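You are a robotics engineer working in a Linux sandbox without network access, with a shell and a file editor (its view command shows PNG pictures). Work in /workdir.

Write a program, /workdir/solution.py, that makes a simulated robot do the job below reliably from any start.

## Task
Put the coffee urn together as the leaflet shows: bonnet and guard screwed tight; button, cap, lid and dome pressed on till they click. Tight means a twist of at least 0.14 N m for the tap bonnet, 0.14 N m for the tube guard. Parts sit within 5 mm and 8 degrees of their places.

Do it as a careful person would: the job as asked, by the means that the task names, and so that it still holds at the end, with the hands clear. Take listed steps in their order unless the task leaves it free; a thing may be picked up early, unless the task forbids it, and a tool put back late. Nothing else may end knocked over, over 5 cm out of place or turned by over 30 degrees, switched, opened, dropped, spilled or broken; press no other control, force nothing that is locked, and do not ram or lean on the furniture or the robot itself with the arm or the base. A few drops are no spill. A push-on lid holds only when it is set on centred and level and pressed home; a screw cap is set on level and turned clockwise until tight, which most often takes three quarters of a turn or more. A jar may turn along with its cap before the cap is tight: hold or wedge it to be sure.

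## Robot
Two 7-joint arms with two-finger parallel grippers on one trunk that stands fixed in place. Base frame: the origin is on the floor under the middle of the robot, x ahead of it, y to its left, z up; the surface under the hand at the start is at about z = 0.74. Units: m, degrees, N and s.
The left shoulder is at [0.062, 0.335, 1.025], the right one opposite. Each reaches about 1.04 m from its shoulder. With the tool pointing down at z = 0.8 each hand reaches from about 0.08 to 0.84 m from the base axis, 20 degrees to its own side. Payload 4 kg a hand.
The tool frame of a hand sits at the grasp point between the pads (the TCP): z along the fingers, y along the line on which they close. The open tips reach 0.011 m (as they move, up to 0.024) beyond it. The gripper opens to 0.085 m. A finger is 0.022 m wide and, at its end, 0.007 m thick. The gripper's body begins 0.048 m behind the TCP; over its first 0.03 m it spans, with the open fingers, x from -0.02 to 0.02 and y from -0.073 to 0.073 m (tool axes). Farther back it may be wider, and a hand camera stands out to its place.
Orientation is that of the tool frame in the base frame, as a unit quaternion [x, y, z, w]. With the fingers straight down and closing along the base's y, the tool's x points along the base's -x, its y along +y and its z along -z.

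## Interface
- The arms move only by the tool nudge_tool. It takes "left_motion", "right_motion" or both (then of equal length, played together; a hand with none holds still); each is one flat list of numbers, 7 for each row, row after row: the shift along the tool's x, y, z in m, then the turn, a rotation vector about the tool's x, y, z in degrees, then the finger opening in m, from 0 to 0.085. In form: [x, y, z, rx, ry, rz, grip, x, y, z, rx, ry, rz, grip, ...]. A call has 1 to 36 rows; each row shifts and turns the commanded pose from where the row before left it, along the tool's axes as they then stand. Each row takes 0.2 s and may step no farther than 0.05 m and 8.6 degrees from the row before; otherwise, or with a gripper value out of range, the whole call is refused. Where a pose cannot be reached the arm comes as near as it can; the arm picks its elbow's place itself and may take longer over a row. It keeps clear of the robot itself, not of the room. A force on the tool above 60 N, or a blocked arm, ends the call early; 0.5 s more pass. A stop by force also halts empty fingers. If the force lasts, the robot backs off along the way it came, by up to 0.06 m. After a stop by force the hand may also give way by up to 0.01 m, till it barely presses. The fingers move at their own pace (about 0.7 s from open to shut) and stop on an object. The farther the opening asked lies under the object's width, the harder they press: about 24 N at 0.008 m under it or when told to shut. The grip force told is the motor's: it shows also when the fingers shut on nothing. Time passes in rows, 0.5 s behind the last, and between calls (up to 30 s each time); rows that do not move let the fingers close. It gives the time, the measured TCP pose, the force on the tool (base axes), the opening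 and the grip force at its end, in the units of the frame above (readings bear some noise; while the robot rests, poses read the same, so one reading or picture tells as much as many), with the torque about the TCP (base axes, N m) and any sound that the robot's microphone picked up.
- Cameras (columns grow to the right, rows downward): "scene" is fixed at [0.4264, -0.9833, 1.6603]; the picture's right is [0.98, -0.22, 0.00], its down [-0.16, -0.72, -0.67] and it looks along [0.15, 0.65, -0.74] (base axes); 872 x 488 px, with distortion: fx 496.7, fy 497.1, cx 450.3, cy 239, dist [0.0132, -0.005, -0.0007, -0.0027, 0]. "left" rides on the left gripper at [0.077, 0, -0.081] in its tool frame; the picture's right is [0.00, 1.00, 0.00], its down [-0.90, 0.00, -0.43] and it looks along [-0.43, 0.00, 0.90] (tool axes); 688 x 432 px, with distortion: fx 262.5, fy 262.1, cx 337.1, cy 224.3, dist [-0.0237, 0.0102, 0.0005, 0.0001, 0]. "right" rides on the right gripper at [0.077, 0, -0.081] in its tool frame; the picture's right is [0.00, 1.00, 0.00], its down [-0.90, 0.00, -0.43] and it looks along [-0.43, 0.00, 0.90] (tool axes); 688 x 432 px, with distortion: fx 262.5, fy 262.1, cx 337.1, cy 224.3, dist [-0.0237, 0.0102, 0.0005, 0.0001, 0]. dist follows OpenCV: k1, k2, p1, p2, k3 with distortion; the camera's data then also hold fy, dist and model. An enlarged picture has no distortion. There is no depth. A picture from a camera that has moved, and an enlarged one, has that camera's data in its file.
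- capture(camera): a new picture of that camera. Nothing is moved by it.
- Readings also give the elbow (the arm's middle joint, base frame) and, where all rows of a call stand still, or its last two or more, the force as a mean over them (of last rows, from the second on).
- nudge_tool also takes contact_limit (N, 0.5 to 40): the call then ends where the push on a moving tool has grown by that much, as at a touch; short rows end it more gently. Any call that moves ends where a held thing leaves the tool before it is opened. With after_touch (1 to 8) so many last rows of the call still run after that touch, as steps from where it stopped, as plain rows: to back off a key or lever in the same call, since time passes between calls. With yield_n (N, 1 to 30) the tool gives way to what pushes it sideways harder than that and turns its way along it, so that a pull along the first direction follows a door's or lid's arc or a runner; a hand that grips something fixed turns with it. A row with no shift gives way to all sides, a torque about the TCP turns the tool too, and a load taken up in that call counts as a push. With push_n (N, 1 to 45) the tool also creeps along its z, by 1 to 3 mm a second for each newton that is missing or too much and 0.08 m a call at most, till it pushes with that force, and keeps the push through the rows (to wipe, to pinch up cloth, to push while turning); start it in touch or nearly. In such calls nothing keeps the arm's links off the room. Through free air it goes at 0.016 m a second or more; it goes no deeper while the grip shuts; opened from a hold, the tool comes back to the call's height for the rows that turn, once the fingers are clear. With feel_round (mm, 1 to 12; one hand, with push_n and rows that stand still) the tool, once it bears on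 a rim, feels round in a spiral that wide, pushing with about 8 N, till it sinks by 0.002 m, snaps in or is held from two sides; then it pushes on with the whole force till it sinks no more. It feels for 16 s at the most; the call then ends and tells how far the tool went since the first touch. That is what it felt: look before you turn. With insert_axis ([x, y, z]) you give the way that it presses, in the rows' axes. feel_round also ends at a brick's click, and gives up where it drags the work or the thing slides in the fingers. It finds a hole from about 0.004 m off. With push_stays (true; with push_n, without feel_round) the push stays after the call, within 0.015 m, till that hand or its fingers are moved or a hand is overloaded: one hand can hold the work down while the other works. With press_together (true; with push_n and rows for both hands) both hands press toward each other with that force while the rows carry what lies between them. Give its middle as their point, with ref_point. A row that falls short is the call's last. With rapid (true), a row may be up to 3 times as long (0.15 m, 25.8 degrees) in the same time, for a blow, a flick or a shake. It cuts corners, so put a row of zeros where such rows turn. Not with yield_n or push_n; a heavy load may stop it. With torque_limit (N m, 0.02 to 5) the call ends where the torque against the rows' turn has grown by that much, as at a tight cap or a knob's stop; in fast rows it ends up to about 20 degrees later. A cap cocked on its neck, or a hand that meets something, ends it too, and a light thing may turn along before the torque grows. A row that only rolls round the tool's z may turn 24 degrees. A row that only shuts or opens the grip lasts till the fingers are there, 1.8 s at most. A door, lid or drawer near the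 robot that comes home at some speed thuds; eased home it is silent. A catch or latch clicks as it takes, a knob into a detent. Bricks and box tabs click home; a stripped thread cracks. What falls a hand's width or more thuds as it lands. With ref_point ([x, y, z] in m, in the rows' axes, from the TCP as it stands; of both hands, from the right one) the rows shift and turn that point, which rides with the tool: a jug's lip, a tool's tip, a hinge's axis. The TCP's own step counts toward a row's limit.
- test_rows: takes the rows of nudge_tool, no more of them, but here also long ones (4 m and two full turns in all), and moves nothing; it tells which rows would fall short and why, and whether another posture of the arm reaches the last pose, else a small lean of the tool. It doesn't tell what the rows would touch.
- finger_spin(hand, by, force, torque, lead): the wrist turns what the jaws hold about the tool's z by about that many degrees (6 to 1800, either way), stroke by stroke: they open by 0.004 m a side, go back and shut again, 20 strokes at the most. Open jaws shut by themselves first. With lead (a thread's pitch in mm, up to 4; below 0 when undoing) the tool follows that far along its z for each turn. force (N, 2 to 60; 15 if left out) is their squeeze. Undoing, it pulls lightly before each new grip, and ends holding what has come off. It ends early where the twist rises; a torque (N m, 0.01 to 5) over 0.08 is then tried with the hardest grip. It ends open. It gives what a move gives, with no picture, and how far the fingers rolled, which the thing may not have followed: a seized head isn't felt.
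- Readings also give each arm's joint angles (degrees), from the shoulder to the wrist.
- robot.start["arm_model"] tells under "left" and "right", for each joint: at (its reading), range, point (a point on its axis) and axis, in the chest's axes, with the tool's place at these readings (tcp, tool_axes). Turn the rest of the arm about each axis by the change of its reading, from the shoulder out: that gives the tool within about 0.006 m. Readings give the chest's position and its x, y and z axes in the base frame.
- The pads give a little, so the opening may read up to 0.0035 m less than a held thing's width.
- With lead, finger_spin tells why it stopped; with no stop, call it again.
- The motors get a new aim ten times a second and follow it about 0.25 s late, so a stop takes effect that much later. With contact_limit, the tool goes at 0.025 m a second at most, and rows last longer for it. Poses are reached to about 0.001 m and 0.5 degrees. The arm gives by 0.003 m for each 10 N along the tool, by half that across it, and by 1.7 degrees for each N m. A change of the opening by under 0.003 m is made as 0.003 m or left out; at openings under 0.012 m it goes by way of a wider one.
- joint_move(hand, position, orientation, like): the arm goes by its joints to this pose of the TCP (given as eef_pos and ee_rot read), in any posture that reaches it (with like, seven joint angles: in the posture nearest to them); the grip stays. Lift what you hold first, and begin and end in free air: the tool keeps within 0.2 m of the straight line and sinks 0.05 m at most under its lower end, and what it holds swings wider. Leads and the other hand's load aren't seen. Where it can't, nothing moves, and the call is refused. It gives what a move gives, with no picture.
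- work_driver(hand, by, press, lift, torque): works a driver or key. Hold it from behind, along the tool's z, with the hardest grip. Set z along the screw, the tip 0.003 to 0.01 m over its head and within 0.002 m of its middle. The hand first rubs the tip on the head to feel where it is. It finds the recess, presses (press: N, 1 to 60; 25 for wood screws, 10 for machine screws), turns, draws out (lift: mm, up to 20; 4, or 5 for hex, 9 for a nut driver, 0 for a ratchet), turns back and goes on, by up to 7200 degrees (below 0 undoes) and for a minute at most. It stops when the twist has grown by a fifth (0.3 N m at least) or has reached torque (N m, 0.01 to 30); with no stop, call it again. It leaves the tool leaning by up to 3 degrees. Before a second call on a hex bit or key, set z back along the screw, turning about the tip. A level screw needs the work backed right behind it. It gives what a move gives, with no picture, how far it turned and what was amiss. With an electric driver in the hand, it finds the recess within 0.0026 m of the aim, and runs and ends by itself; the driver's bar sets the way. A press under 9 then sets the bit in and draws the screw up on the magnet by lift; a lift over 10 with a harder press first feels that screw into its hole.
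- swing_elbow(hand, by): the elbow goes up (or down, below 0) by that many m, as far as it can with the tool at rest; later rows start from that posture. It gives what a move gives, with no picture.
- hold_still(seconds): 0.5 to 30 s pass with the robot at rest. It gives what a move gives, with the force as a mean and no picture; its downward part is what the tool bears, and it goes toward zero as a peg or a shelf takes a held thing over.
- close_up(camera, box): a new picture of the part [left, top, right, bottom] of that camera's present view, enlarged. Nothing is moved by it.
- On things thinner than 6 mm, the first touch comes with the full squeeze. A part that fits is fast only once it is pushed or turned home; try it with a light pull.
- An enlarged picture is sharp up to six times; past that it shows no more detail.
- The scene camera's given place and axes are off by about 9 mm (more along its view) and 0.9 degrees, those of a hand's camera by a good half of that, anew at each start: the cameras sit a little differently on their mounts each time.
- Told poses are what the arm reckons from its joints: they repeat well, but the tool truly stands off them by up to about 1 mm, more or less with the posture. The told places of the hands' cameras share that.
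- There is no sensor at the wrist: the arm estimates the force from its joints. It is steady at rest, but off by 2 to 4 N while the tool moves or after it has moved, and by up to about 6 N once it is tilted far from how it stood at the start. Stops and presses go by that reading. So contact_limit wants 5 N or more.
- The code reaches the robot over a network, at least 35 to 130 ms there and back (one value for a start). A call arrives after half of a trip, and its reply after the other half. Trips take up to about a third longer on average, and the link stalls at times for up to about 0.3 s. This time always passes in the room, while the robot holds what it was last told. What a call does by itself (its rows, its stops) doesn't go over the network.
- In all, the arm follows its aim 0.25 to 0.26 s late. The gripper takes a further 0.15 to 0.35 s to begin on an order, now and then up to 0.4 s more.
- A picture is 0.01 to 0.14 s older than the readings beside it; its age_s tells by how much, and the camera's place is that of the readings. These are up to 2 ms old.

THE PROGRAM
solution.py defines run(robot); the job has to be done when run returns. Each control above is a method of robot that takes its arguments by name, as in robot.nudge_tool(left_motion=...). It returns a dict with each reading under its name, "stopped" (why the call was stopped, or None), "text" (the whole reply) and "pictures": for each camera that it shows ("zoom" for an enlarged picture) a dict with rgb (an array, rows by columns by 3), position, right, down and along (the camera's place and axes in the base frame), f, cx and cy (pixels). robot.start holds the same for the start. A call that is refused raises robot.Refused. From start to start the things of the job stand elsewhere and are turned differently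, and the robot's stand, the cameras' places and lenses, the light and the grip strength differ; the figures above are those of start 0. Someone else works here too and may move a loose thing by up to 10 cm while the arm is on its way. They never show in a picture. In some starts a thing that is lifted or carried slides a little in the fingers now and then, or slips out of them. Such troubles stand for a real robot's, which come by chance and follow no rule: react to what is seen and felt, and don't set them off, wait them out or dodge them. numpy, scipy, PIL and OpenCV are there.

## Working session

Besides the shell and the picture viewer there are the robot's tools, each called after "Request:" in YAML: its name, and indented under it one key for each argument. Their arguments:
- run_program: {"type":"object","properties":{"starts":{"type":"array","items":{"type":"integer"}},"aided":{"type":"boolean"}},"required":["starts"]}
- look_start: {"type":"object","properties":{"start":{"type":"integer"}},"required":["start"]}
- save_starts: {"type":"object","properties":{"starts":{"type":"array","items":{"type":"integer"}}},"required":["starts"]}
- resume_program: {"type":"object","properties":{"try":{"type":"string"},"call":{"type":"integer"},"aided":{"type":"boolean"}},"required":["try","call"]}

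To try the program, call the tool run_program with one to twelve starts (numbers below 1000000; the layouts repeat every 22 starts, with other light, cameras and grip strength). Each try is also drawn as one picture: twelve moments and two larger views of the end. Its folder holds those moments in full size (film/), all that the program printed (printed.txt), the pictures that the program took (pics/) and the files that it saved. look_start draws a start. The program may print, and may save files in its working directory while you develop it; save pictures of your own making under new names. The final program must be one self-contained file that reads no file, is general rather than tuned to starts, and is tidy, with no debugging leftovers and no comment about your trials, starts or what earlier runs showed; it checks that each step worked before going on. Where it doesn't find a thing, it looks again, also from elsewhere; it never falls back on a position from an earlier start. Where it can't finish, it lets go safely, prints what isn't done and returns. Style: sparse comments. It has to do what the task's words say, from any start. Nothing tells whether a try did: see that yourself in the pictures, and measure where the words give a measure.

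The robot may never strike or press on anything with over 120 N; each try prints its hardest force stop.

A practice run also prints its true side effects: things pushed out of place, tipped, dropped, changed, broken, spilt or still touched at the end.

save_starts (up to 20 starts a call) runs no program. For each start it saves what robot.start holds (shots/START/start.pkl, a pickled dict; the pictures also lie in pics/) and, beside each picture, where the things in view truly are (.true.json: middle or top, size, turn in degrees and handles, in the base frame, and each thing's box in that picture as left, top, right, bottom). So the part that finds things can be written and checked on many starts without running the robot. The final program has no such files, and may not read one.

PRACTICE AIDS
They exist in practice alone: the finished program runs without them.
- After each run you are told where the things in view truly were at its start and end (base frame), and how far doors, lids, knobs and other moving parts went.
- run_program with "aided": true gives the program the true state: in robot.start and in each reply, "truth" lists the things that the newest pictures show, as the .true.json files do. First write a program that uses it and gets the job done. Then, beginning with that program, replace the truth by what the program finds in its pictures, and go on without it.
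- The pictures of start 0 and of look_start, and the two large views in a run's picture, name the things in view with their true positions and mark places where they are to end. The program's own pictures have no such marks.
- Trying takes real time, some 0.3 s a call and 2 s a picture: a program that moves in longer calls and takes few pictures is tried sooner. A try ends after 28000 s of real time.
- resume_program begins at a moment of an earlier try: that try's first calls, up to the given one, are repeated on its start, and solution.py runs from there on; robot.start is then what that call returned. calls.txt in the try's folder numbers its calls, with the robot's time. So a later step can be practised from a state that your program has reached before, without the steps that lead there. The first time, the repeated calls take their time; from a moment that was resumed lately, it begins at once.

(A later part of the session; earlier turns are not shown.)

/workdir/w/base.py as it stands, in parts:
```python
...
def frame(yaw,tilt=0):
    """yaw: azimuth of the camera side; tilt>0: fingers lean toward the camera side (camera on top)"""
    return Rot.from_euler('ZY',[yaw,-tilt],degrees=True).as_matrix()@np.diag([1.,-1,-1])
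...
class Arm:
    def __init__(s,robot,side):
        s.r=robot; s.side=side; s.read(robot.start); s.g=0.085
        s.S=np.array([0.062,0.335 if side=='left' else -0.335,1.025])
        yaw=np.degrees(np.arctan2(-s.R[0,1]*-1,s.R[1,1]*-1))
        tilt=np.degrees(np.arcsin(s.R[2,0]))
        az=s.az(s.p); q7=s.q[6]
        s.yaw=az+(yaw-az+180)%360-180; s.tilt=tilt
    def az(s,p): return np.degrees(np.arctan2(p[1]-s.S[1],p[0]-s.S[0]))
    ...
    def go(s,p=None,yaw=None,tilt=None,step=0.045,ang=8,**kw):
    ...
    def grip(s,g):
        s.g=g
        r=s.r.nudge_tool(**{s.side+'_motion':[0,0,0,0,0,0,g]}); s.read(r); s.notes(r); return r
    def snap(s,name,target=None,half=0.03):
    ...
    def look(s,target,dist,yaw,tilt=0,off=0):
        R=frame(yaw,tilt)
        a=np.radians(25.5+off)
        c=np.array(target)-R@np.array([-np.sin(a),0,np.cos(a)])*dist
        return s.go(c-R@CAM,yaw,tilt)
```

Request:
run_program:
  starts: [4]
  aided: true

```text
start 4: the program ran to its end; ended at 97 s after 78 calls; force stops 0; side effects: none; picture: runs/004_start4/film.png
truly, at the start (base frame, m): urn body middle [0.58, -0.05, 0.842], turned -90.0 degrees; tap plunger middle [0.389, 0.062, 0.765], turned -100.0 degrees; sight tube middle [0.668, -0.364, 0.787], turned -68.0 degrees; pump stem middle [0.565, -0.242, 0.804], turned 37.0 degrees; spacer sleeve middle [0.461, -0.388, 0.75], turned 93.0 degrees; coffee basket middle [0.738, 0.172, 0.76], turned 107.0 degrees; spreader plate middle [0.63, 0.359, 0.749], turned 82.0 degrees; tap bonnet middle [0.672, -0.258, 0.747], turned -95.0 degrees; tap button middle [0.455, -0.207, 0.749], turned 115.0 degrees; tube guard middle [0.54, -0.488, 0.752], turned -64.0 degrees; guard cap middle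 [0.542, -0.355, 0.747], turned -140.0 degrees; urn lid middle [0.472, 0.292, 0.76], turned 177.0 degrees; lid dome middle [0.387, -0.094, 0.754], turned -17.0 degrees; tube holder middle [0.668, -0.364, 0.751], turned -68.0 degrees
truly, at the end (base frame, m): urn body middle [0.58, -0.05, 0.842], turned -90.0 degrees; tap plunger middle [0.389, 0.062, 0.765], turned -100.0 degrees; sight tube middle [0.668, -0.364, 0.787], turned -68.0 degrees; pump stem middle [0.565, -0.242, 0.804], turned 37.0 degrees; spacer sleeve middle [0.461, -0.388, 0.75], turned 93.0 degrees; coffee basket middle [0.738, 0.172, 0.76], turned 107.0 degrees; spreader plate middle [0.63, 0.359, 0.749], turned 82.0 degrees; tap bonnet middle [0.672, -0.258, 0.747], turned -95.0 degrees; tap button middle [0.455, -0.207, 0.749], turned 115.0 degrees; tube guard middle [0.54, -0.488, 0.752], turned -64.0 degrees; guard cap middle [0.542, -0.355, 0.747], turned -140.0 degrees; urn lid middle [0.472, 0.292, 0.76], turned 177.0 degrees; lid dome middle [0.387, -0.094, 0.754], turned -17.0 degrees; tube holder middle [0.668, -0.364, 0.751], turned -68.0 degrees
179.88540859376224 0.11459140623755681 -180.000114591559 -0.11459140623755681 [-44.   32.  -79.6  89.5  31.4  85.  143. ] [ 21.6  23.7 -18.5  73.5   7.4  83.8 140.5]
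140.12224816600542 [-47.5  30.1 -66.   94.4  28.3  73.9 116.6]
89.5941688362268 [-39.5  24.6 -51.   94.   20.1  71.5  74. ]
45.02814434662068 [-32.8  21.2 -39.3  94.5  14.1  69.6  35.5]
0.22941130461046555 [-26.6  19.5 -30.3  94.6  10.5  68.9  -6. ]
-45.028508745277605 [-19.7  18.  -20.1  95.    6.3  68.2 -46.8]
-90.16299830882673 [-12.6  16.9 -10.6  95.6   3.   67.6 -88.9]
guard cap [ -11.    35.3   -6.7   96.8    5.2   48.2 -107.9]
tap bonnet [   0.8   49.9   -6.4   66.2    5.1   64.3 -117.1]
spacer sleeve [ -16.6   28.    -5.4  111.4    3.7   40.8 -101. ]
tap button [   5.3   28.   -11.4  111.9    8.    41.  -131.5]
tube guard [-24.9  38.4  -4.9  90.3   3.7  51.6 -91.2]
sight tube [  -8.8   47.4   -5.9   63.5    4.5   69.3 -106.9]
pump stem [   2.8   34.7   -6.2   88.8    4.    57.  -120.3]
lid dome [  32.2   25.2   -2.9  116.6    1.8   38.1 -166.3]
[ 22.3  28.3 -20.4  77.5  25.3  62.1 -48.6]
urn lid [  18.3   25.    23.2  110.6  -13.5   47.2 -108.1]
spreader plate [   7.2   43.1   24.2   76.8  -18.4   64.  -100.9]
coffee basket [  17.9   60.6   23.3   38.7  -20.4   83.1 -123.3]
tap plunger [  52.6   24.5   20.8  111.   -12.1   46.5 -145. ]
```

```bash
cd /workdir; ls runs/004_start4; cat > w/pk.py <<'E'
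import sys,pickle,cv2,numpy as np
def mont(files,out,cols=3,scale=1):
    ims=[]
    for f in files:
        im=cv2.cvtColor(pickle.load(open(f,'rb'))['pic']['rgb'],cv2.COLOR_RGB2BGR) if f.endswith('pkl') else cv2.imread(f)
        im=cv2.resize(im,None,fx=scale,fy=scale,interpolation=cv2.INTER_AREA) if scale!=1 else im.copy()
        cv2.putText(im,f.split('/')[-1][:-4],(4,14),0,0.5,(0,255,255),1); ims.append(im)
    H=max(i.shape[0] for i in ims);W=max(i.shape[1] for i in ims)
    rows=(len(ims)+cols-1)//cols; o=np.zeros((rows*H,cols*W,3),np.uint8)
    for k,i in enumerate(ims): o[k//cols*H:k//cols*H+i.shape[0],k%cols*W:k%cols*W+i.shape[1]]=i
    cv2.imwrite(out,o)
if __name__=='__main__': mont(sys.argv[4:],sys.argv[1],int(sys.argv[2]),float(sys.argv[3]))
E
d=runs/004_start4; find . -name "tap_bonnet.pkl"
```

```text
cal0.pkl
cal1.pkl
cal2.pkl
cal3.pkl
cal4.pkl
cal5.pkl
calls.txt
calz0.pkl
calz1.pkl
calz2.pkl
calz3.pkl
calz4.pkl
calz5.pkl
coffee_basket.pkl
film
film.png
guard_cap.pkl
lid_dome.pkl
pics
printed.txt
pump_stem.pkl
sight_tube.pkl
solution.py
spacer_sleeve.pkl
spreader_plate.pkl
tap.pkl
tap_bonnet.pkl
tap_button.pkl
tap_plunger.pkl
tapw.pkl
tube_guard.pkl
urn.pkl
urn_lid.pkl
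urnz.pkl
./runs/004_start4/tap_bonnet.pkl
```

```bash
cd /workdir; d=runs/004_start4; python3 w/pk.py w/m1.png 3 0.85 $d/{guard_cap,tap_bonnet,spacer_sleeve,tap_button,tube_guard,sight_tube,pump_stem,lid_dome,tap_plunger}.pkl; python3 w/pk.py w/m2.png 3 0.85 $d/{tap,tapw,urn,urnz,urn_lid,spreader_plate,coffee_basket,cal1,cal3}.pkl
```

```text
(no output)
```

View /workdir/w/m1.png

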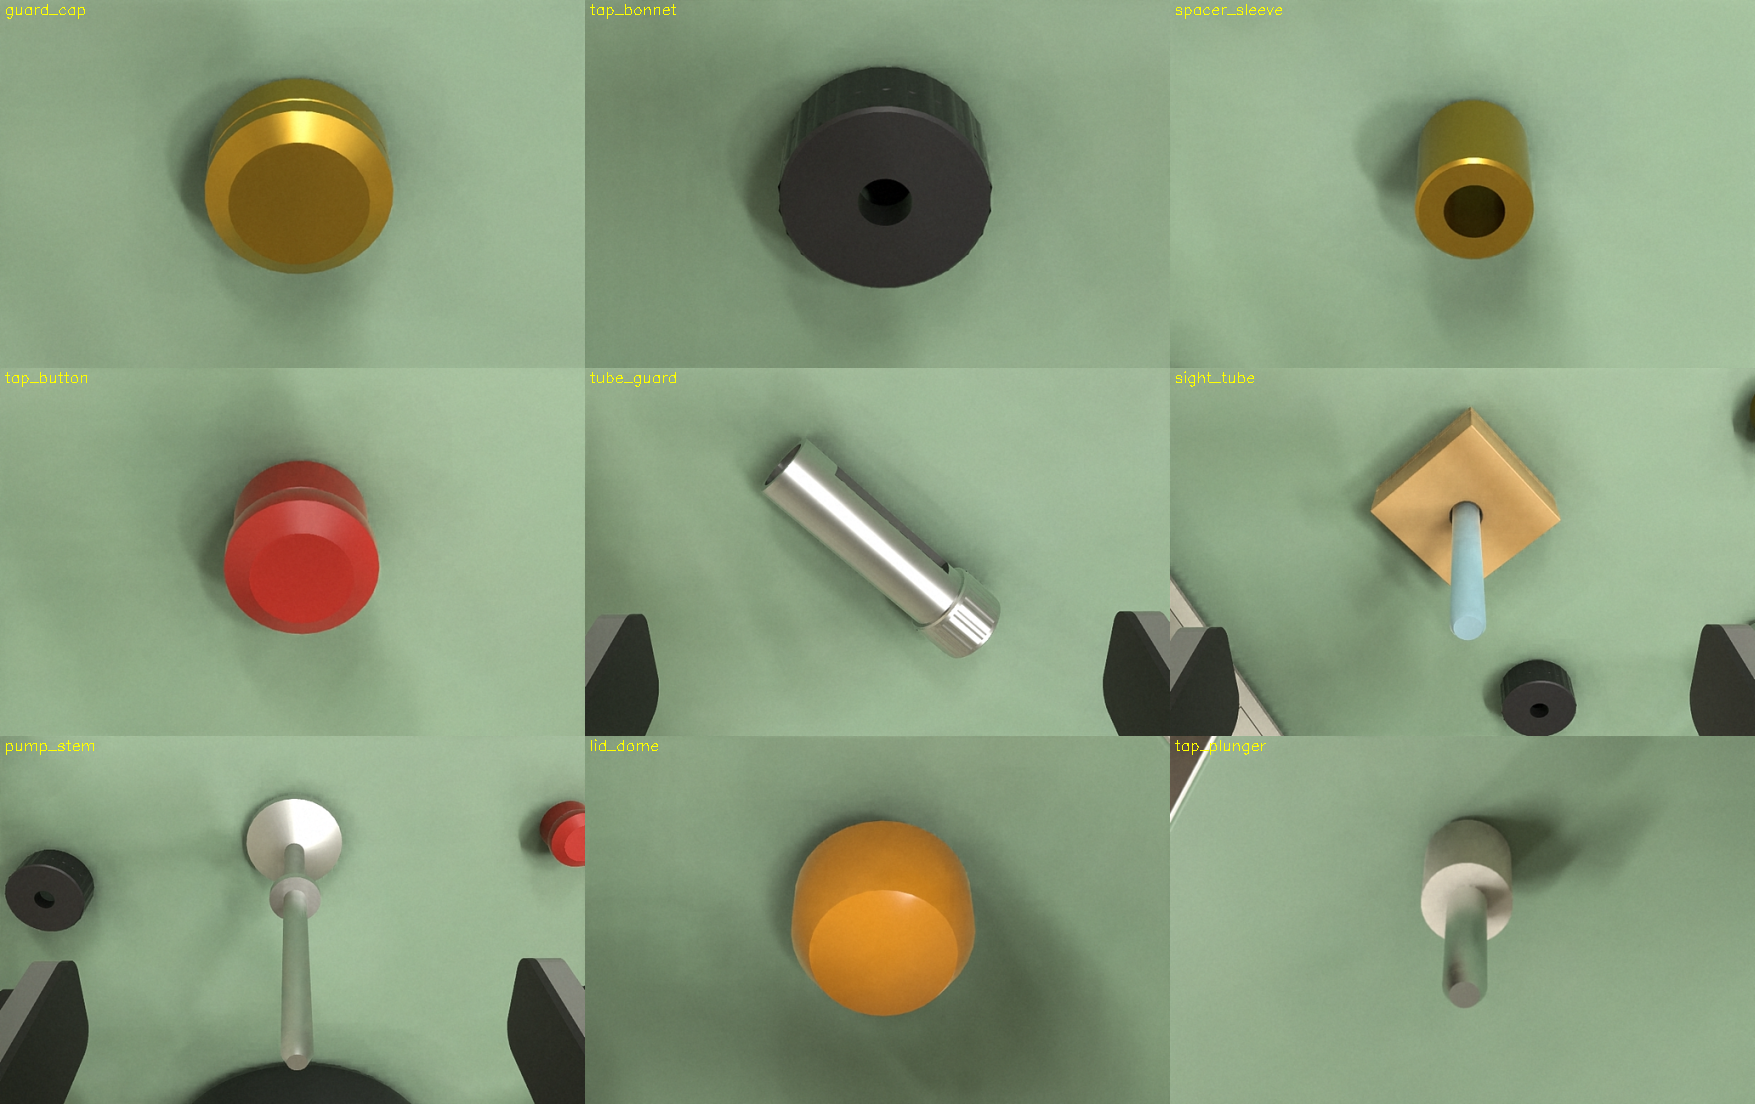

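View /workdir/w/m2.png

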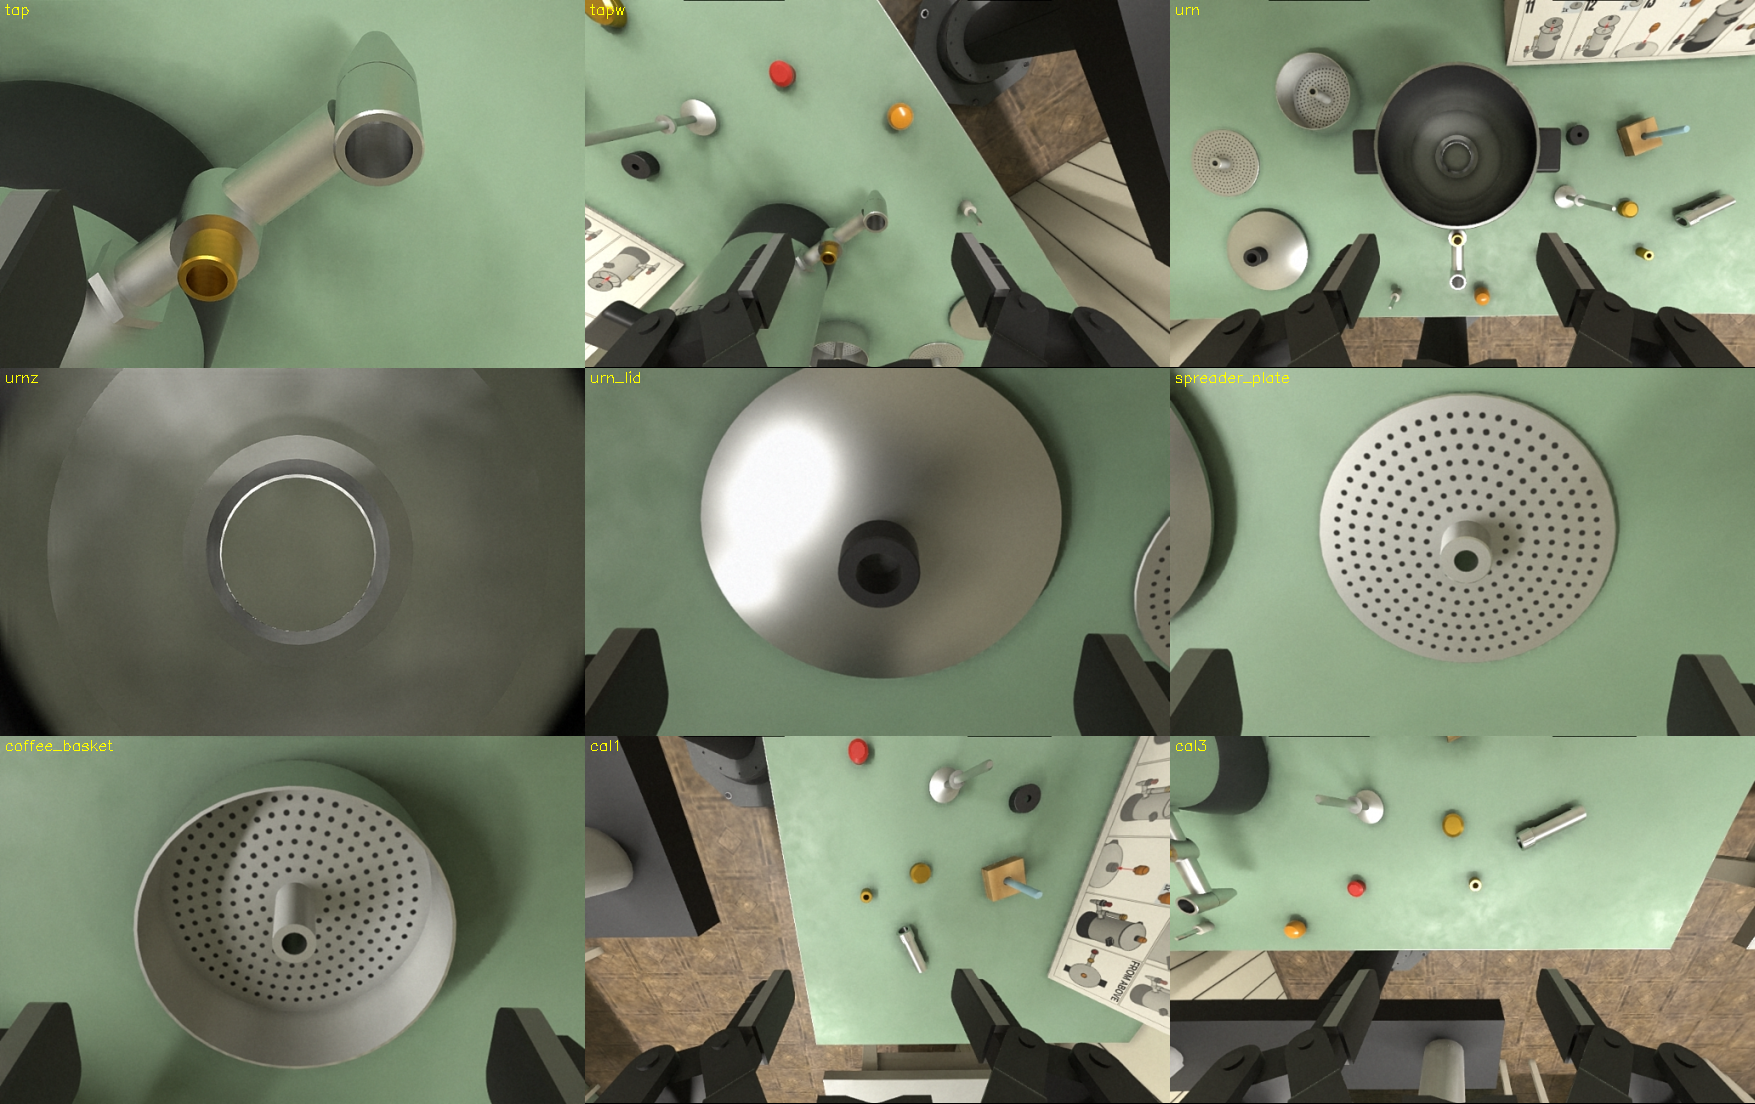

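```bash
cd /workdir; sed -i 's/s.yaw=az+(yaw-az+180)%360-180; s.tilt=tilt/rel=az+(q7 if side=="right" else -q7); s.yaw=rel+(yaw-rel+180)%360-180; s.tilt=tilt/' w/base.py
cat w/base.py > solution.py; cat >> solution.py <<'E'
def run(robot):
    A=Arm(robot,'right'); L=Arm(robot,'left')
    T={t['name']:np.array(t['centre']) for t in robot.start['truth']}
    L.go([0.35,0.3,1.05],-90)
    A.go([0.45,-0.3,1.05],0)
    A.grip(0); A.go([0.4,-0.5,0.80]); A.go([0.4,-0.5,0.75],contact_limit=6); print('touch',A.p,A.F); A.go([0.4,-0.5,1.0])
    def show(A,L,n,tip,w,sg,yaw=0,half=0.025,mid=0.01,tilt=0):
        t=T[n]; A.g=w+0.016
        R=frame(yaw,tilt)
        p=np.array([t[0],t[1],tip])-R[:,2]*0.024
        A.go([p[0],p[1],1.0],yaw,tilt); A.go(p); A.grip(max(0,w-0.009)); A.grip(A.g); print(n,'width',A.w,A.last[A.side+'_finger_force'])
        A.go([p[0],p[1],p[2]+0.1]); print('  F',A.F); A.snap('held_'+n.replace(' ','_'),A.p+A.R[:,2]*(0.024+mid),half*1.3)
        A.go([p[0],p[1],1.0]); A.go([0.40,-0.12*sg,1.0]); A.go([0.40,0.05*sg,0.97],90*sg,90)
        c=A.p+A.R[:,2]*(0.024+mid)
        L.look(c,0.24,-90*sg,25,off=0); L.snap('side_'+n.replace(' ','_'),c,half)
        if n=='guard cap': L.snap('hand1')
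        L.look(c,0.24,-90*sg,70,off=0); L.snap('under_'+n.replace(' ','_'),c,half)
        L.go([0.35,0.3*sg,1.05],-90*sg,0)
        A.go([0.40,-0.12*sg,1.0],yaw,tilt); A.go([p[0],p[1],1.0]); A.go(p+[0,0,0.0005],step=0.02); A.grip(w+0.016); A.go([p[0],p[1],1.0])
    show(A,L,'guard cap',0.747,0.03,1,mid=0)
    show(A,L,'tap bonnet',0.747,0.033,1,mid=0)
    show(A,L,'tap button',0.751,0.024,1,mid=0)
    show(A,L,'spacer sleeve',0.752,0.017,1,mid=0)
    show(A,L,'lid dome',0.753,0.028,1,mid=0,yaw=-90)
    show(A,L,'pump stem',0.85,0.008,1,half=0.07,mid=0.05)
    show(A,L,'sight tube',0.815,0.01,1,half=0.05,mid=0.03)
    A.go([0.35,-0.3,1.05],90); A.grip(0.085)
    show(L,A,'tap plunger',0.778,0.008,-1,half=0.035,mid=0.015)
    show(L,A,'urn lid',0.768,0.028,-1,half=0.09,mid=0.015)
    show(L,A,'spreader plate',0.747,0.018,-1,half=0.07,mid=0.0)
    show(L,A,'coffee basket',0.768,0.016,-1,half=0.07,mid=0.01)
E
```

```text
(no output)
```

Request:
run_program:
  starts: [4]
  aided: true

```text
start 4: the program ran to its end; ended at 403 s after 218 calls; force stops 0; side effects: none; picture: runs/005_start4/film.png
truly, at the start (base frame, m): urn body middle [0.58, -0.05, 0.842], turned -90.0 degrees; tap plunger middle [0.389, 0.062, 0.765], turned -100.0 degrees; sight tube middle [0.668, -0.364, 0.787], turned -68.0 degrees; pump stem middle [0.565, -0.242, 0.804], turned 37.0 degrees; spacer sleeve middle [0.461, -0.388, 0.75], turned 93.0 degrees; coffee basket middle [0.738, 0.172, 0.76], turned 107.0 degrees; spreader plate middle [0.63, 0.359, 0.749], turned 82.0 degrees; tap bonnet middle [0.672, -0.258, 0.747], turned -95.0 degrees; tap button middle [0.455, -0.207, 0.749], turned 115.0 degrees; tube guard middle [0.54, -0.488, 0.752], turned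 -64.0 degrees; guard cap middle [0.542, -0.355, 0.747], turned -140.0 degrees; urn lid middle [0.472, 0.292, 0.76], turned 177.0 degrees; lid dome middle [0.387, -0.094, 0.754], turned -17.0 degrees; tube holder middle [0.668, -0.364, 0.751], turned -68.0 degrees
truly, at the end (base frame, m): urn body middle [0.58, -0.05, 0.842], turned -90.0 degrees; tap plunger middle [0.39, 0.062, 0.765], turned -104.0 degrees; sight tube middle [0.668, -0.364, 0.787], turned -68.0 degrees; pump stem middle [0.566, -0.241, 0.804], turned 38.0 degrees; spacer sleeve middle [0.462, -0.388, 0.75], turned 109.0 degrees; coffee basket middle [0.738, 0.17, 0.76], turned 112.0 degrees; spreader plate middle [0.628, 0.357, 0.749], turned 81.0 degrees; tap bonnet middle [0.673, -0.258, 0.747], turned -106.0 degrees; tap button middle [0.454, -0.208, 0.749], turned 132.0 degrees; tube guard middle [0.54, -0.488, 0.752], turned -64.0 degrees; guard cap middle [0.541, -0.355, 0.747], turned -145.0 degrees; urn lid middle [0.471, 0.29, 0.76], turned 177.0 degrees; lid dome middle [0.355, -0.132, 0.754], turned -134.0 degrees; tube holder middle [0.668, -0.364, 0.751], turned -68.0 degrees
STOP stopped in row 2 (right hand): the force on the tool changed by as much as was asked; the commanded pose now lies on the row's line, as far along as the tool got
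   NOTE stopped in row 2 (right hand): the force on the tool changed by as much as was asked; the commanded pose now lies on the row's line, as far along as the tool got
touch [ 0.4012 -0.4995  0.7635] [ 0.7 -0.7  1.5]
guard cap width 0.029 40.0
  F [-0.3  0.8 -0.5]
tap bonnet width 0.0327 41.3
  F [ 0.9 -0.4  0.3]
tap button width 0.0241 41.9
  F [ 1.7 -1.6  0.9]
spacer sleeve width 0.0182 34.0
  F [ 1.6 -0.2  1.3]
lid dome width 0.0277 41.1
  F [ 0.3 -1.1  1.4]
   NOTE right hand out of reach, approached as far as the arm can: row 19 (row 19: joint 4 at its end (1 is at the shoulder); short by 0.005 m and 6.0 degrees)
STOP stopped in row 19 (right hand): the held thing left the tool; the commanded pose is now the measured one
   NOTE heard: thud
   NOTE stopped in row 19 (right hand): the held thing left the tool; the commanded pose is now the measured one
pump stem width 0.0079 41.5
  F [ 1.3 -1.8  0.4]
sight tube width 0.0099 41.6
  F [ 2.4 -0.2  0.3]
tap plunger width 0.0069 41.3
  F [-0.7  0.3 -1.1]
urn lid width 0.03 41.6
  F [ 0.2 -0.4 -0.1]
spreader plate width 0.0195 42.1
  F [0.8 1.2 1.4]
   NOTE left hand out of reach, approached as far as the arm can: row 5 (row 5: joint 4 at its end (1 is at the shoulder); short by 0.027 m and 0.0 degrees)
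coffee basket width 0.0149 30.2
  F [ 0.2 -1.1  0.7]
   NOTE left hand out of reach, approached as far as the arm can: row 2 (row 2: joint 4 at its end (1 is at the shoulder); short by 0.005 m and 0.0 degrees)
   NOTE left hand out of reach, approached as far as the arm can: row 8 (row 8: joint 4 at its end (1 is at the shoulder); short by 0.018 m and 0.0 degrees)
   NOTE left hand out of reach, approached as far as the arm can: row 5 (row 5: joint 4 at its end (1 is at the shoulder); short by 0.041 m and 0.0 degrees)
```

```bash
cd /workdir; d=runs/005_start4; python3 w/pk.py w/m1.png 3 0.85 $d/side_{guard_cap,tap_bonnet,spacer_sleeve,tap_button,sight_tube,pump_stem,lid_dome,tap_plunger,urn_lid,spreader_plate,coffee_basket}.pkl $d/hand1.pkl; python3 w/pk.py w/m2.png 4 0.65 $d/under_{guard_cap,tap_bonnet,spacer_sleeve,tap_button,sight_tube,pump_stem,lid_dome,tap_plunger,urn_lid,spreader_plate,coffee_basket}.pkl;  python3 w/pk.py w/m3.png 4 0.65 $d/held_{guard_cap,tap_bonnet,spacer_sleeve,tap_button,sight_tube,pump_stem,lid_dome,tap_plunger,urn_lid,spreader_plate,coffee_basket}.pkl
```

```text
(no output)
```

View /workdir/w/m1.png

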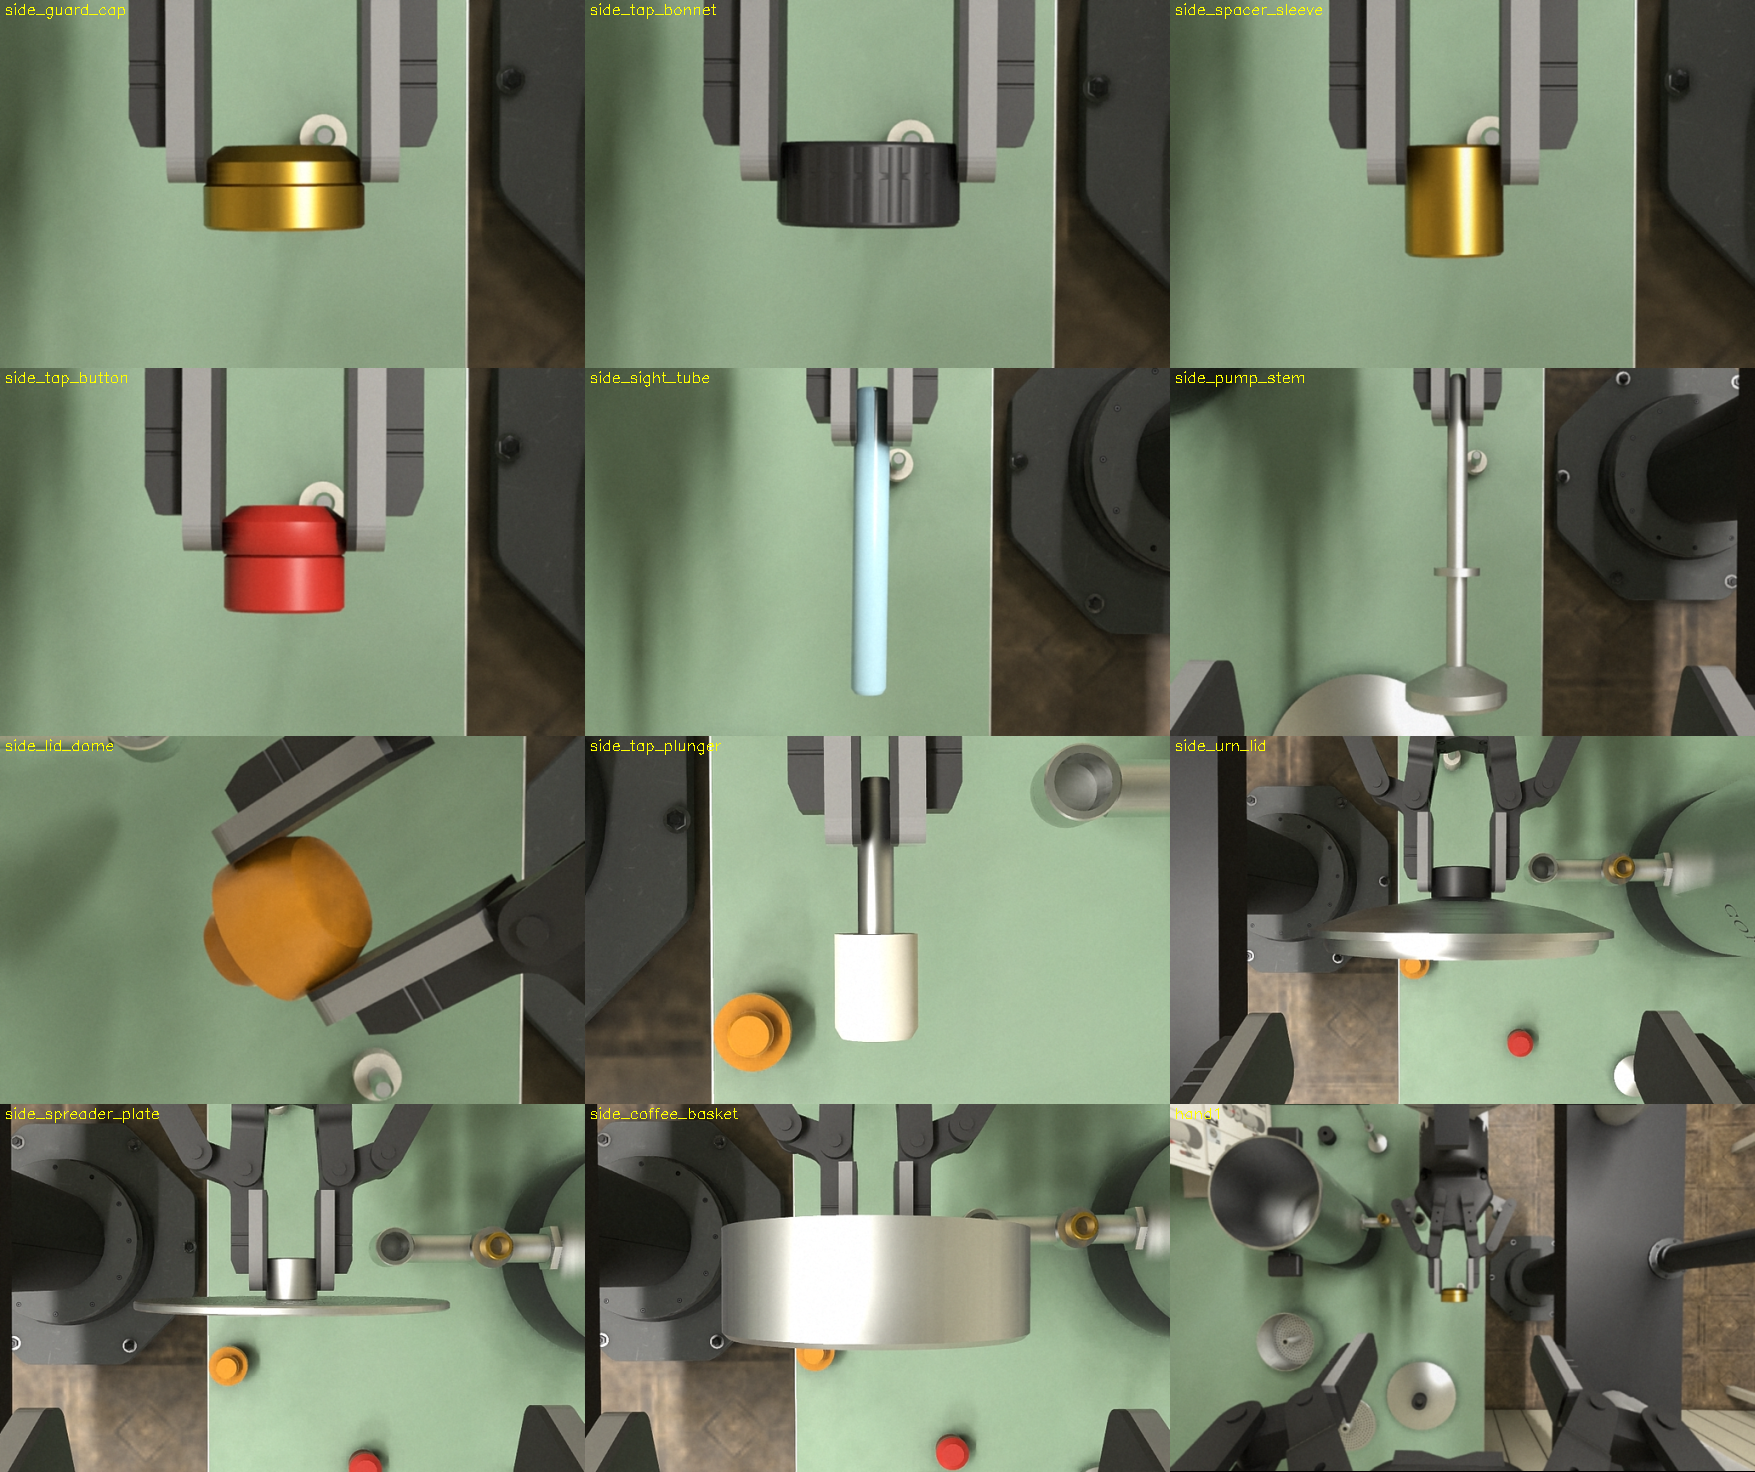

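View /workdir/w/m2.png

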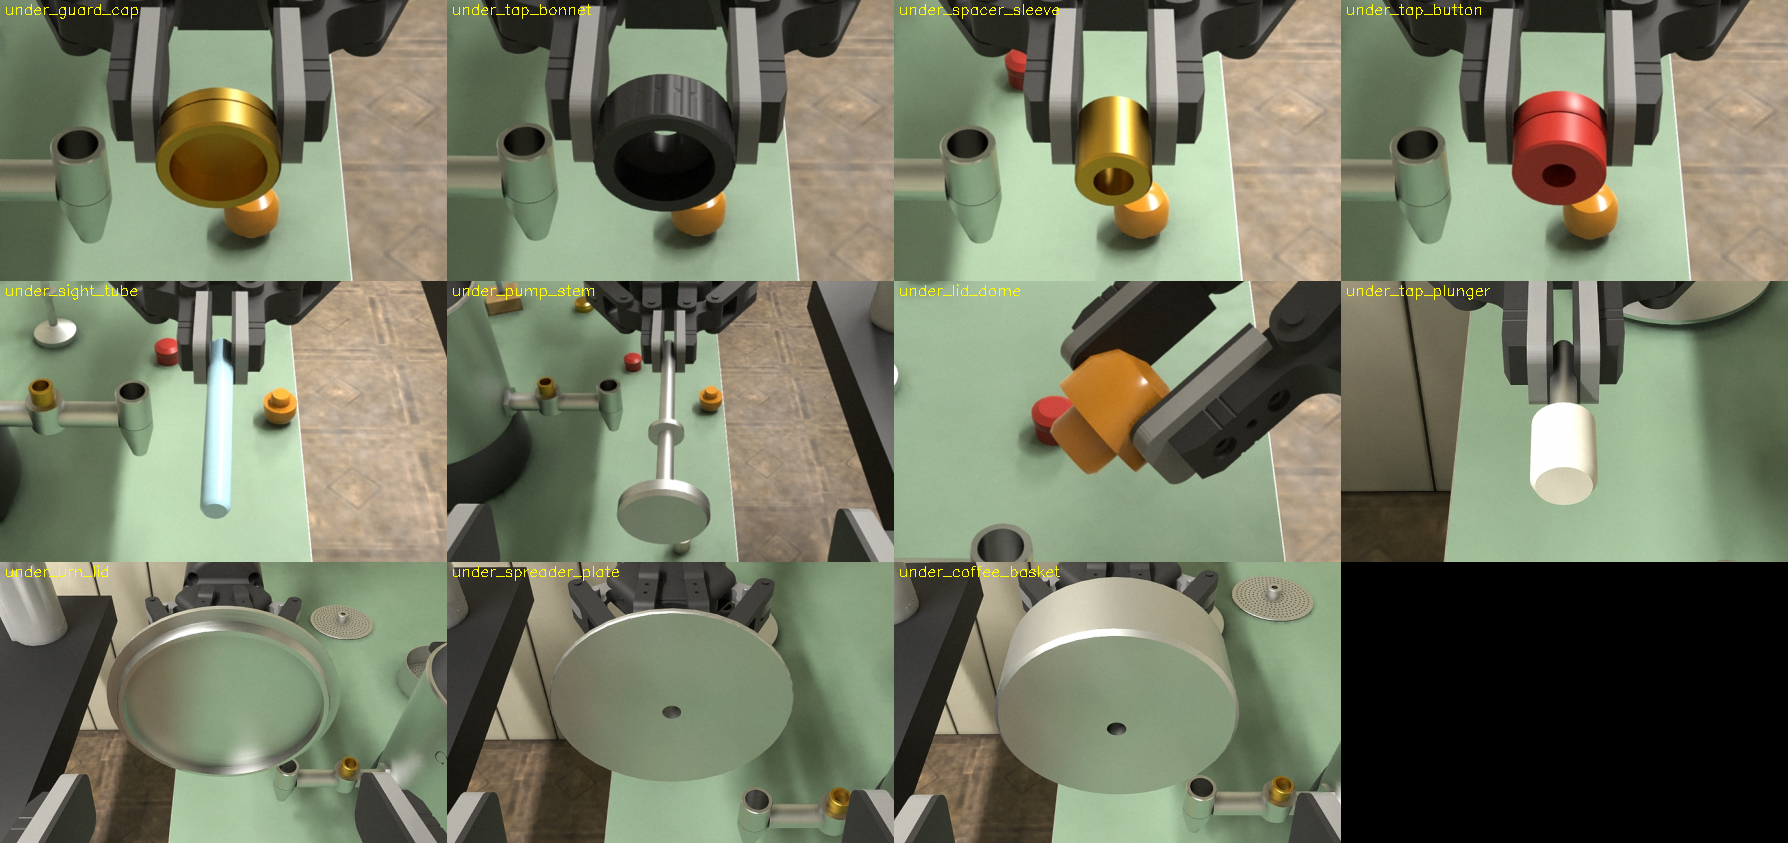

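View /workdir/w/m3.png

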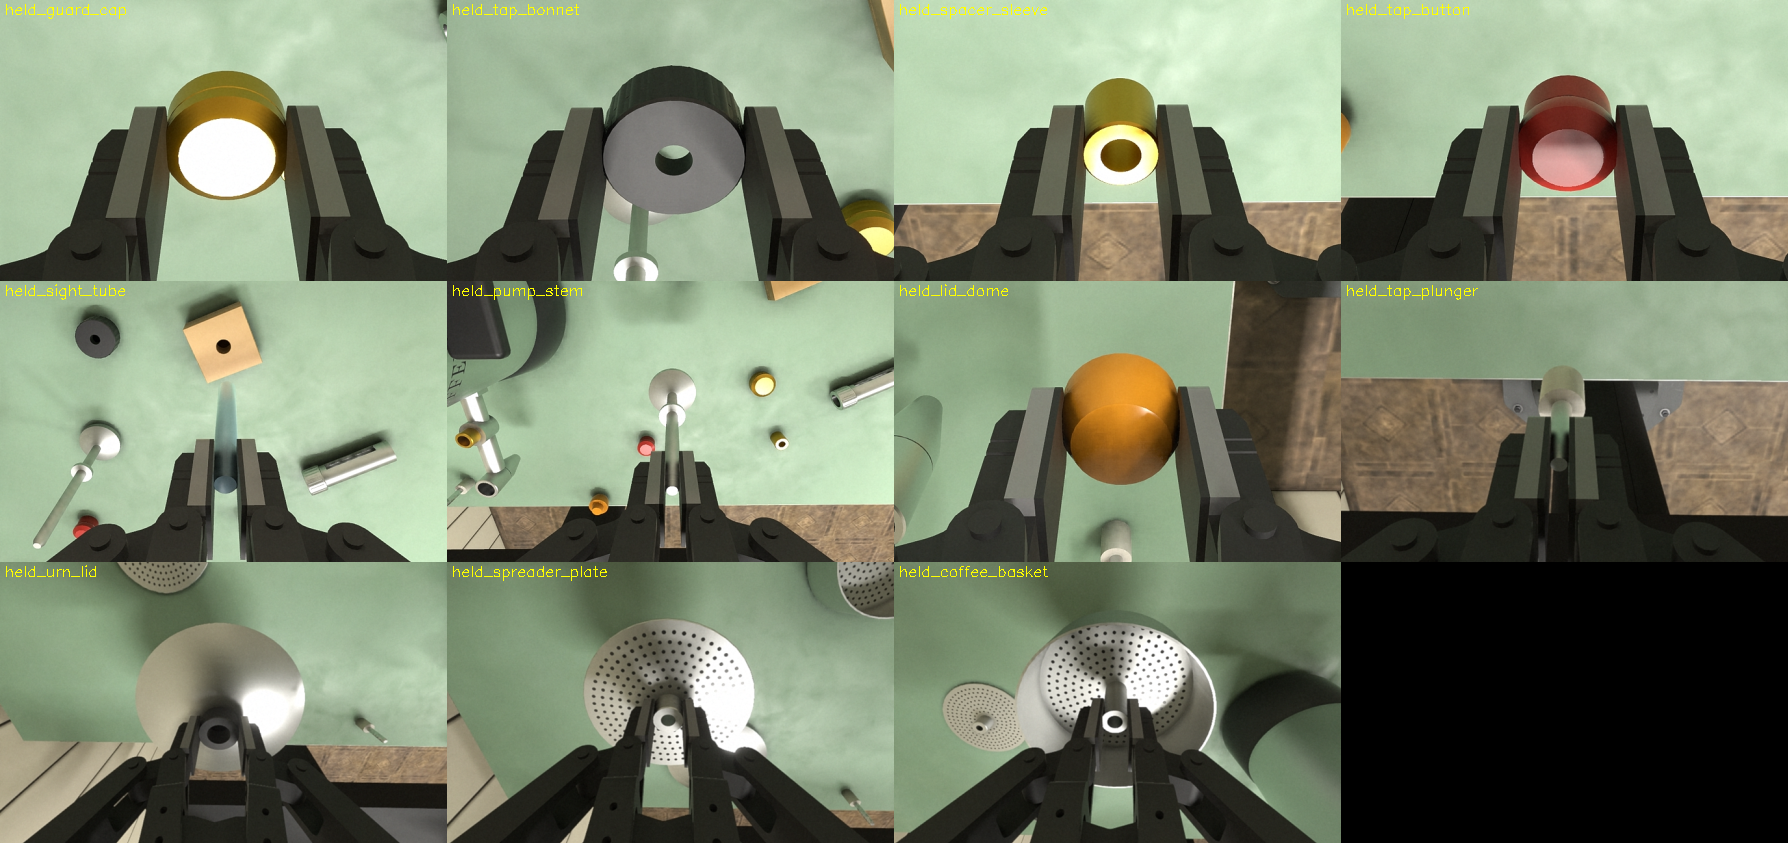

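```bash
cd /workdir; python3 - <<'E'
import pickle,json,numpy as np
from scipy.spatial.transform import Rotation as Rot
for i in range(20):
    s=pickle.load(open(f'shots/{i}/start.pkl','rb'))
    p=s['pictures']
    print(i,s['left_eef_pos'],s['right_eef_pos'],np.round(Rot.from_quat(s['right_ee_rot']).as_euler('ZYX',degrees=True)),round(s['left_joint angles'][6]),round(s['right_joint angles'][6]),p['left']['f'],p['right']['f'],p['right']['cx'],p['right']['rgb'].shape[:2],np.round(p['scene']['position'],2),s['chest position'][2])
    R=Rot.from_quat(s['right_ee_rot']).as_matrix(); k=p['right']
    if i<4: print('     ',np.round(R.T@(k['position']-np.array(s['right_eef_pos'])),4),np.round(R.T@k['along'],3))
    for f in ('scene','left','right'):
        for t in json.load(open(f'shots/{i}/pics/000_{f}.true.json'))['things']:
            if t['name']=='leaflet': print('   ',t)
print(s['pictures']['left'].keys())
E
python3 - <<'E'
import pickle,glob
for f in sorted(glob.glob('/workdir/runs/005_start4/*.pkl')+glob.glob('/workdir/runs/004_start4/*.pkl')):
    d=pickle.load(open(f,'rb'))
    for t in d['truth'] or []:
        if t['name']=='leaflet': print(f[-20:],t); raise SystemExit
E
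```

```text
0 [0.454, 0.0759, 1.0572] [0.5217, -0.3959, 1.0576] [ 180.    0. -180.] 142 -150 262.5 262.5 337.1 (432, 688) [ 0.43 -0.98  1.66] 1.0248
      [ 0.0775  0.     -0.0816] [-0.431 -0.     0.902]
1 [0.4351, 0.1484, 1.0682] [0.4112, -0.2061, 1.1342] [180.   0. 180.] 144 145 262.5 262.5 337.1 (432, 688) [ 0.17 -0.79  2.03] 1.0248
      [ 0.077  -0.0005 -0.0816] [-0.429 -0.     0.903]
2 [0.4315, 0.16, 1.0774] [0.4214, -0.1847, 1.0946] [180.   0. 180.] 146 142 262.5 262.5 337.1 (432, 688) [ 0.08 -0.82  1.55] 1.0249
      [ 0.0771 -0.0004 -0.0815] [-0.43   0.001  0.903]
3 [0.5396, 0.0627, 1.0835] [0.456, -0.4324, 1.0926] [-180.    0. -180.] 144 -140 262.5 262.5 337.1 (432, 688) [-0.02 -0.97  1.43] 1.0249
      [ 0.0762  0.0004 -0.0817] [-0.43  -0.001  0.903]
4 [0.4553, 0.0694, 1.069] [0.4556, -0.2956, 1.0512] [ 180.   -0. -180.] 140 143 262.5 262.5 337.1 (432, 688) [ 0.28 -0.86  1.96] 1.0248
5 [0.4319, 0.1557, 1.0695] [0.4695, -0.274, 1.0629] [ 180.    0. -180.] 143 140 262.5 262.5 337.1 (432, 688) [ 0.32 -0.9   1.47] 1.0249
6 [0.5431, 0.0184, 1.0684] [0.3931, -0.4274, 1.1223] [180.   0. 180.] 143 -146 262.5 262.5 337.1 (432, 688) [-0.02 -0.79  1.61] 1.0248
7 [0.444, 0.1213, 1.1201] [0.4686, -0.2749, 1.049] [ 180.    0. -180.] 143 149 262.5 262.5 337.1 (432, 688) [ 0.35 -0.98  1.58] 1.025
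8 [0.4521, 0.085, 1.0351] [0.412, -0.2046, 1.1257] [180.  -0. 180.] 138 144 262.5 262.5 337.1 (432, 688) [ 0.24 -0.65  1.69] 1.0248
9 [0.4323, 0.1563, 1.1301] [0.4872, -0.2408, 1.0579] [180.   0. 180.] 148 142 262.5 262.5 337.1 (432, 688) [0.29 0.09 1.88] 1.0248
10 [0.4353, 0.1497, 1.0986] [0.4089, -0.2116, 1.1124] [180.   0. 180.] 148 134 262.5 262.5 337.1 (432, 688) [ 0.27 -1.14  1.62] 1.0247
11 [0.4556, 0.0646, 1.1191] [0.4209, -0.3442, 1.0727] [180.   0. 180.] 140 140 262.5 262.5 337.1 (432, 688) [ 0.2  -0.95  1.58] 1.0248
12 [0.4448, 0.1132, 1.1126] [0.4574, -0.2937, 1.06] [180.   0. 180.] 144 143 262.5 262.5 337.1 (432, 688) [ 0.24 -0.96  1.32] 1.0248
13 [0.453, 0.0774, 1.1119] [0.4948, -0.4571, 1.0935] [-180.    0. -180.] 141 -142 262.5 262.5 337.1 (432, 688) [ 0.04 -0.79  1.63] 1.0248
14 [0.5432, -0.0238, 1.0731] [0.4307, -0.4363, 1.0968] [180.   0. 180.] 145 -143 262.5 262.5 337.1 (432, 688) [-0.08 -1.37  2.08] 1.0247
15 [0.4483, 0.1018, 1.0983] [0.4069, -0.2147, 1.0921] [180.   0. 180.] 142 141 262.5 262.5 337.1 (432, 688) [ 0.38 -0.92  1.49] 1.0248
16 [0.5083, 0.1924, 1.0509] [0.4168, -0.1947, 1.0808] [ 180.    0. -180.] 145 137 262.5 262.5 337.1 (432, 688) [ 0.39 -0.73  1.63] 1.0248
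17 [0.5399, 0.0592, 1.108] [0.4152, -0.3509, 1.0931] [180.   0. 180.] 145 142 262.5 262.5 337.1 (432, 688) [ 0.33 -0.83  1.7 ] 1.025
18 [0.3751, 0.0319, 1.0489] [0.4322, -0.3303, 1.1249] [180.   0. 180.] 129 144 262.5 262.5 337.1 (432, 688) [ 0.22 -1.15  1.79] 1.0246
19 [0.3762, -0.0029, 1.0376] [0.4923, -0.5233, 1.0319] [180.   0. 180.] 126 -142 262.5 262.5 337.1 (432, 688) [ 0.1  -0.74  1.59] 1.0249
dict_keys(['position', 'right', 'down', 'along', 'f', 'cx', 'cy', 'fy', 'dist', 'model', 'age_s', 'rgb'])
start4/guard_cap.pkl {'name': 'leaflet', 'centre': [0.892, -0.342, 0.873], 'size': [0.42, 0.193, 0.265], 'yaw': -88.0, 'tilt': 0, 'foot_top_z': [0.74, 1.005]}
```

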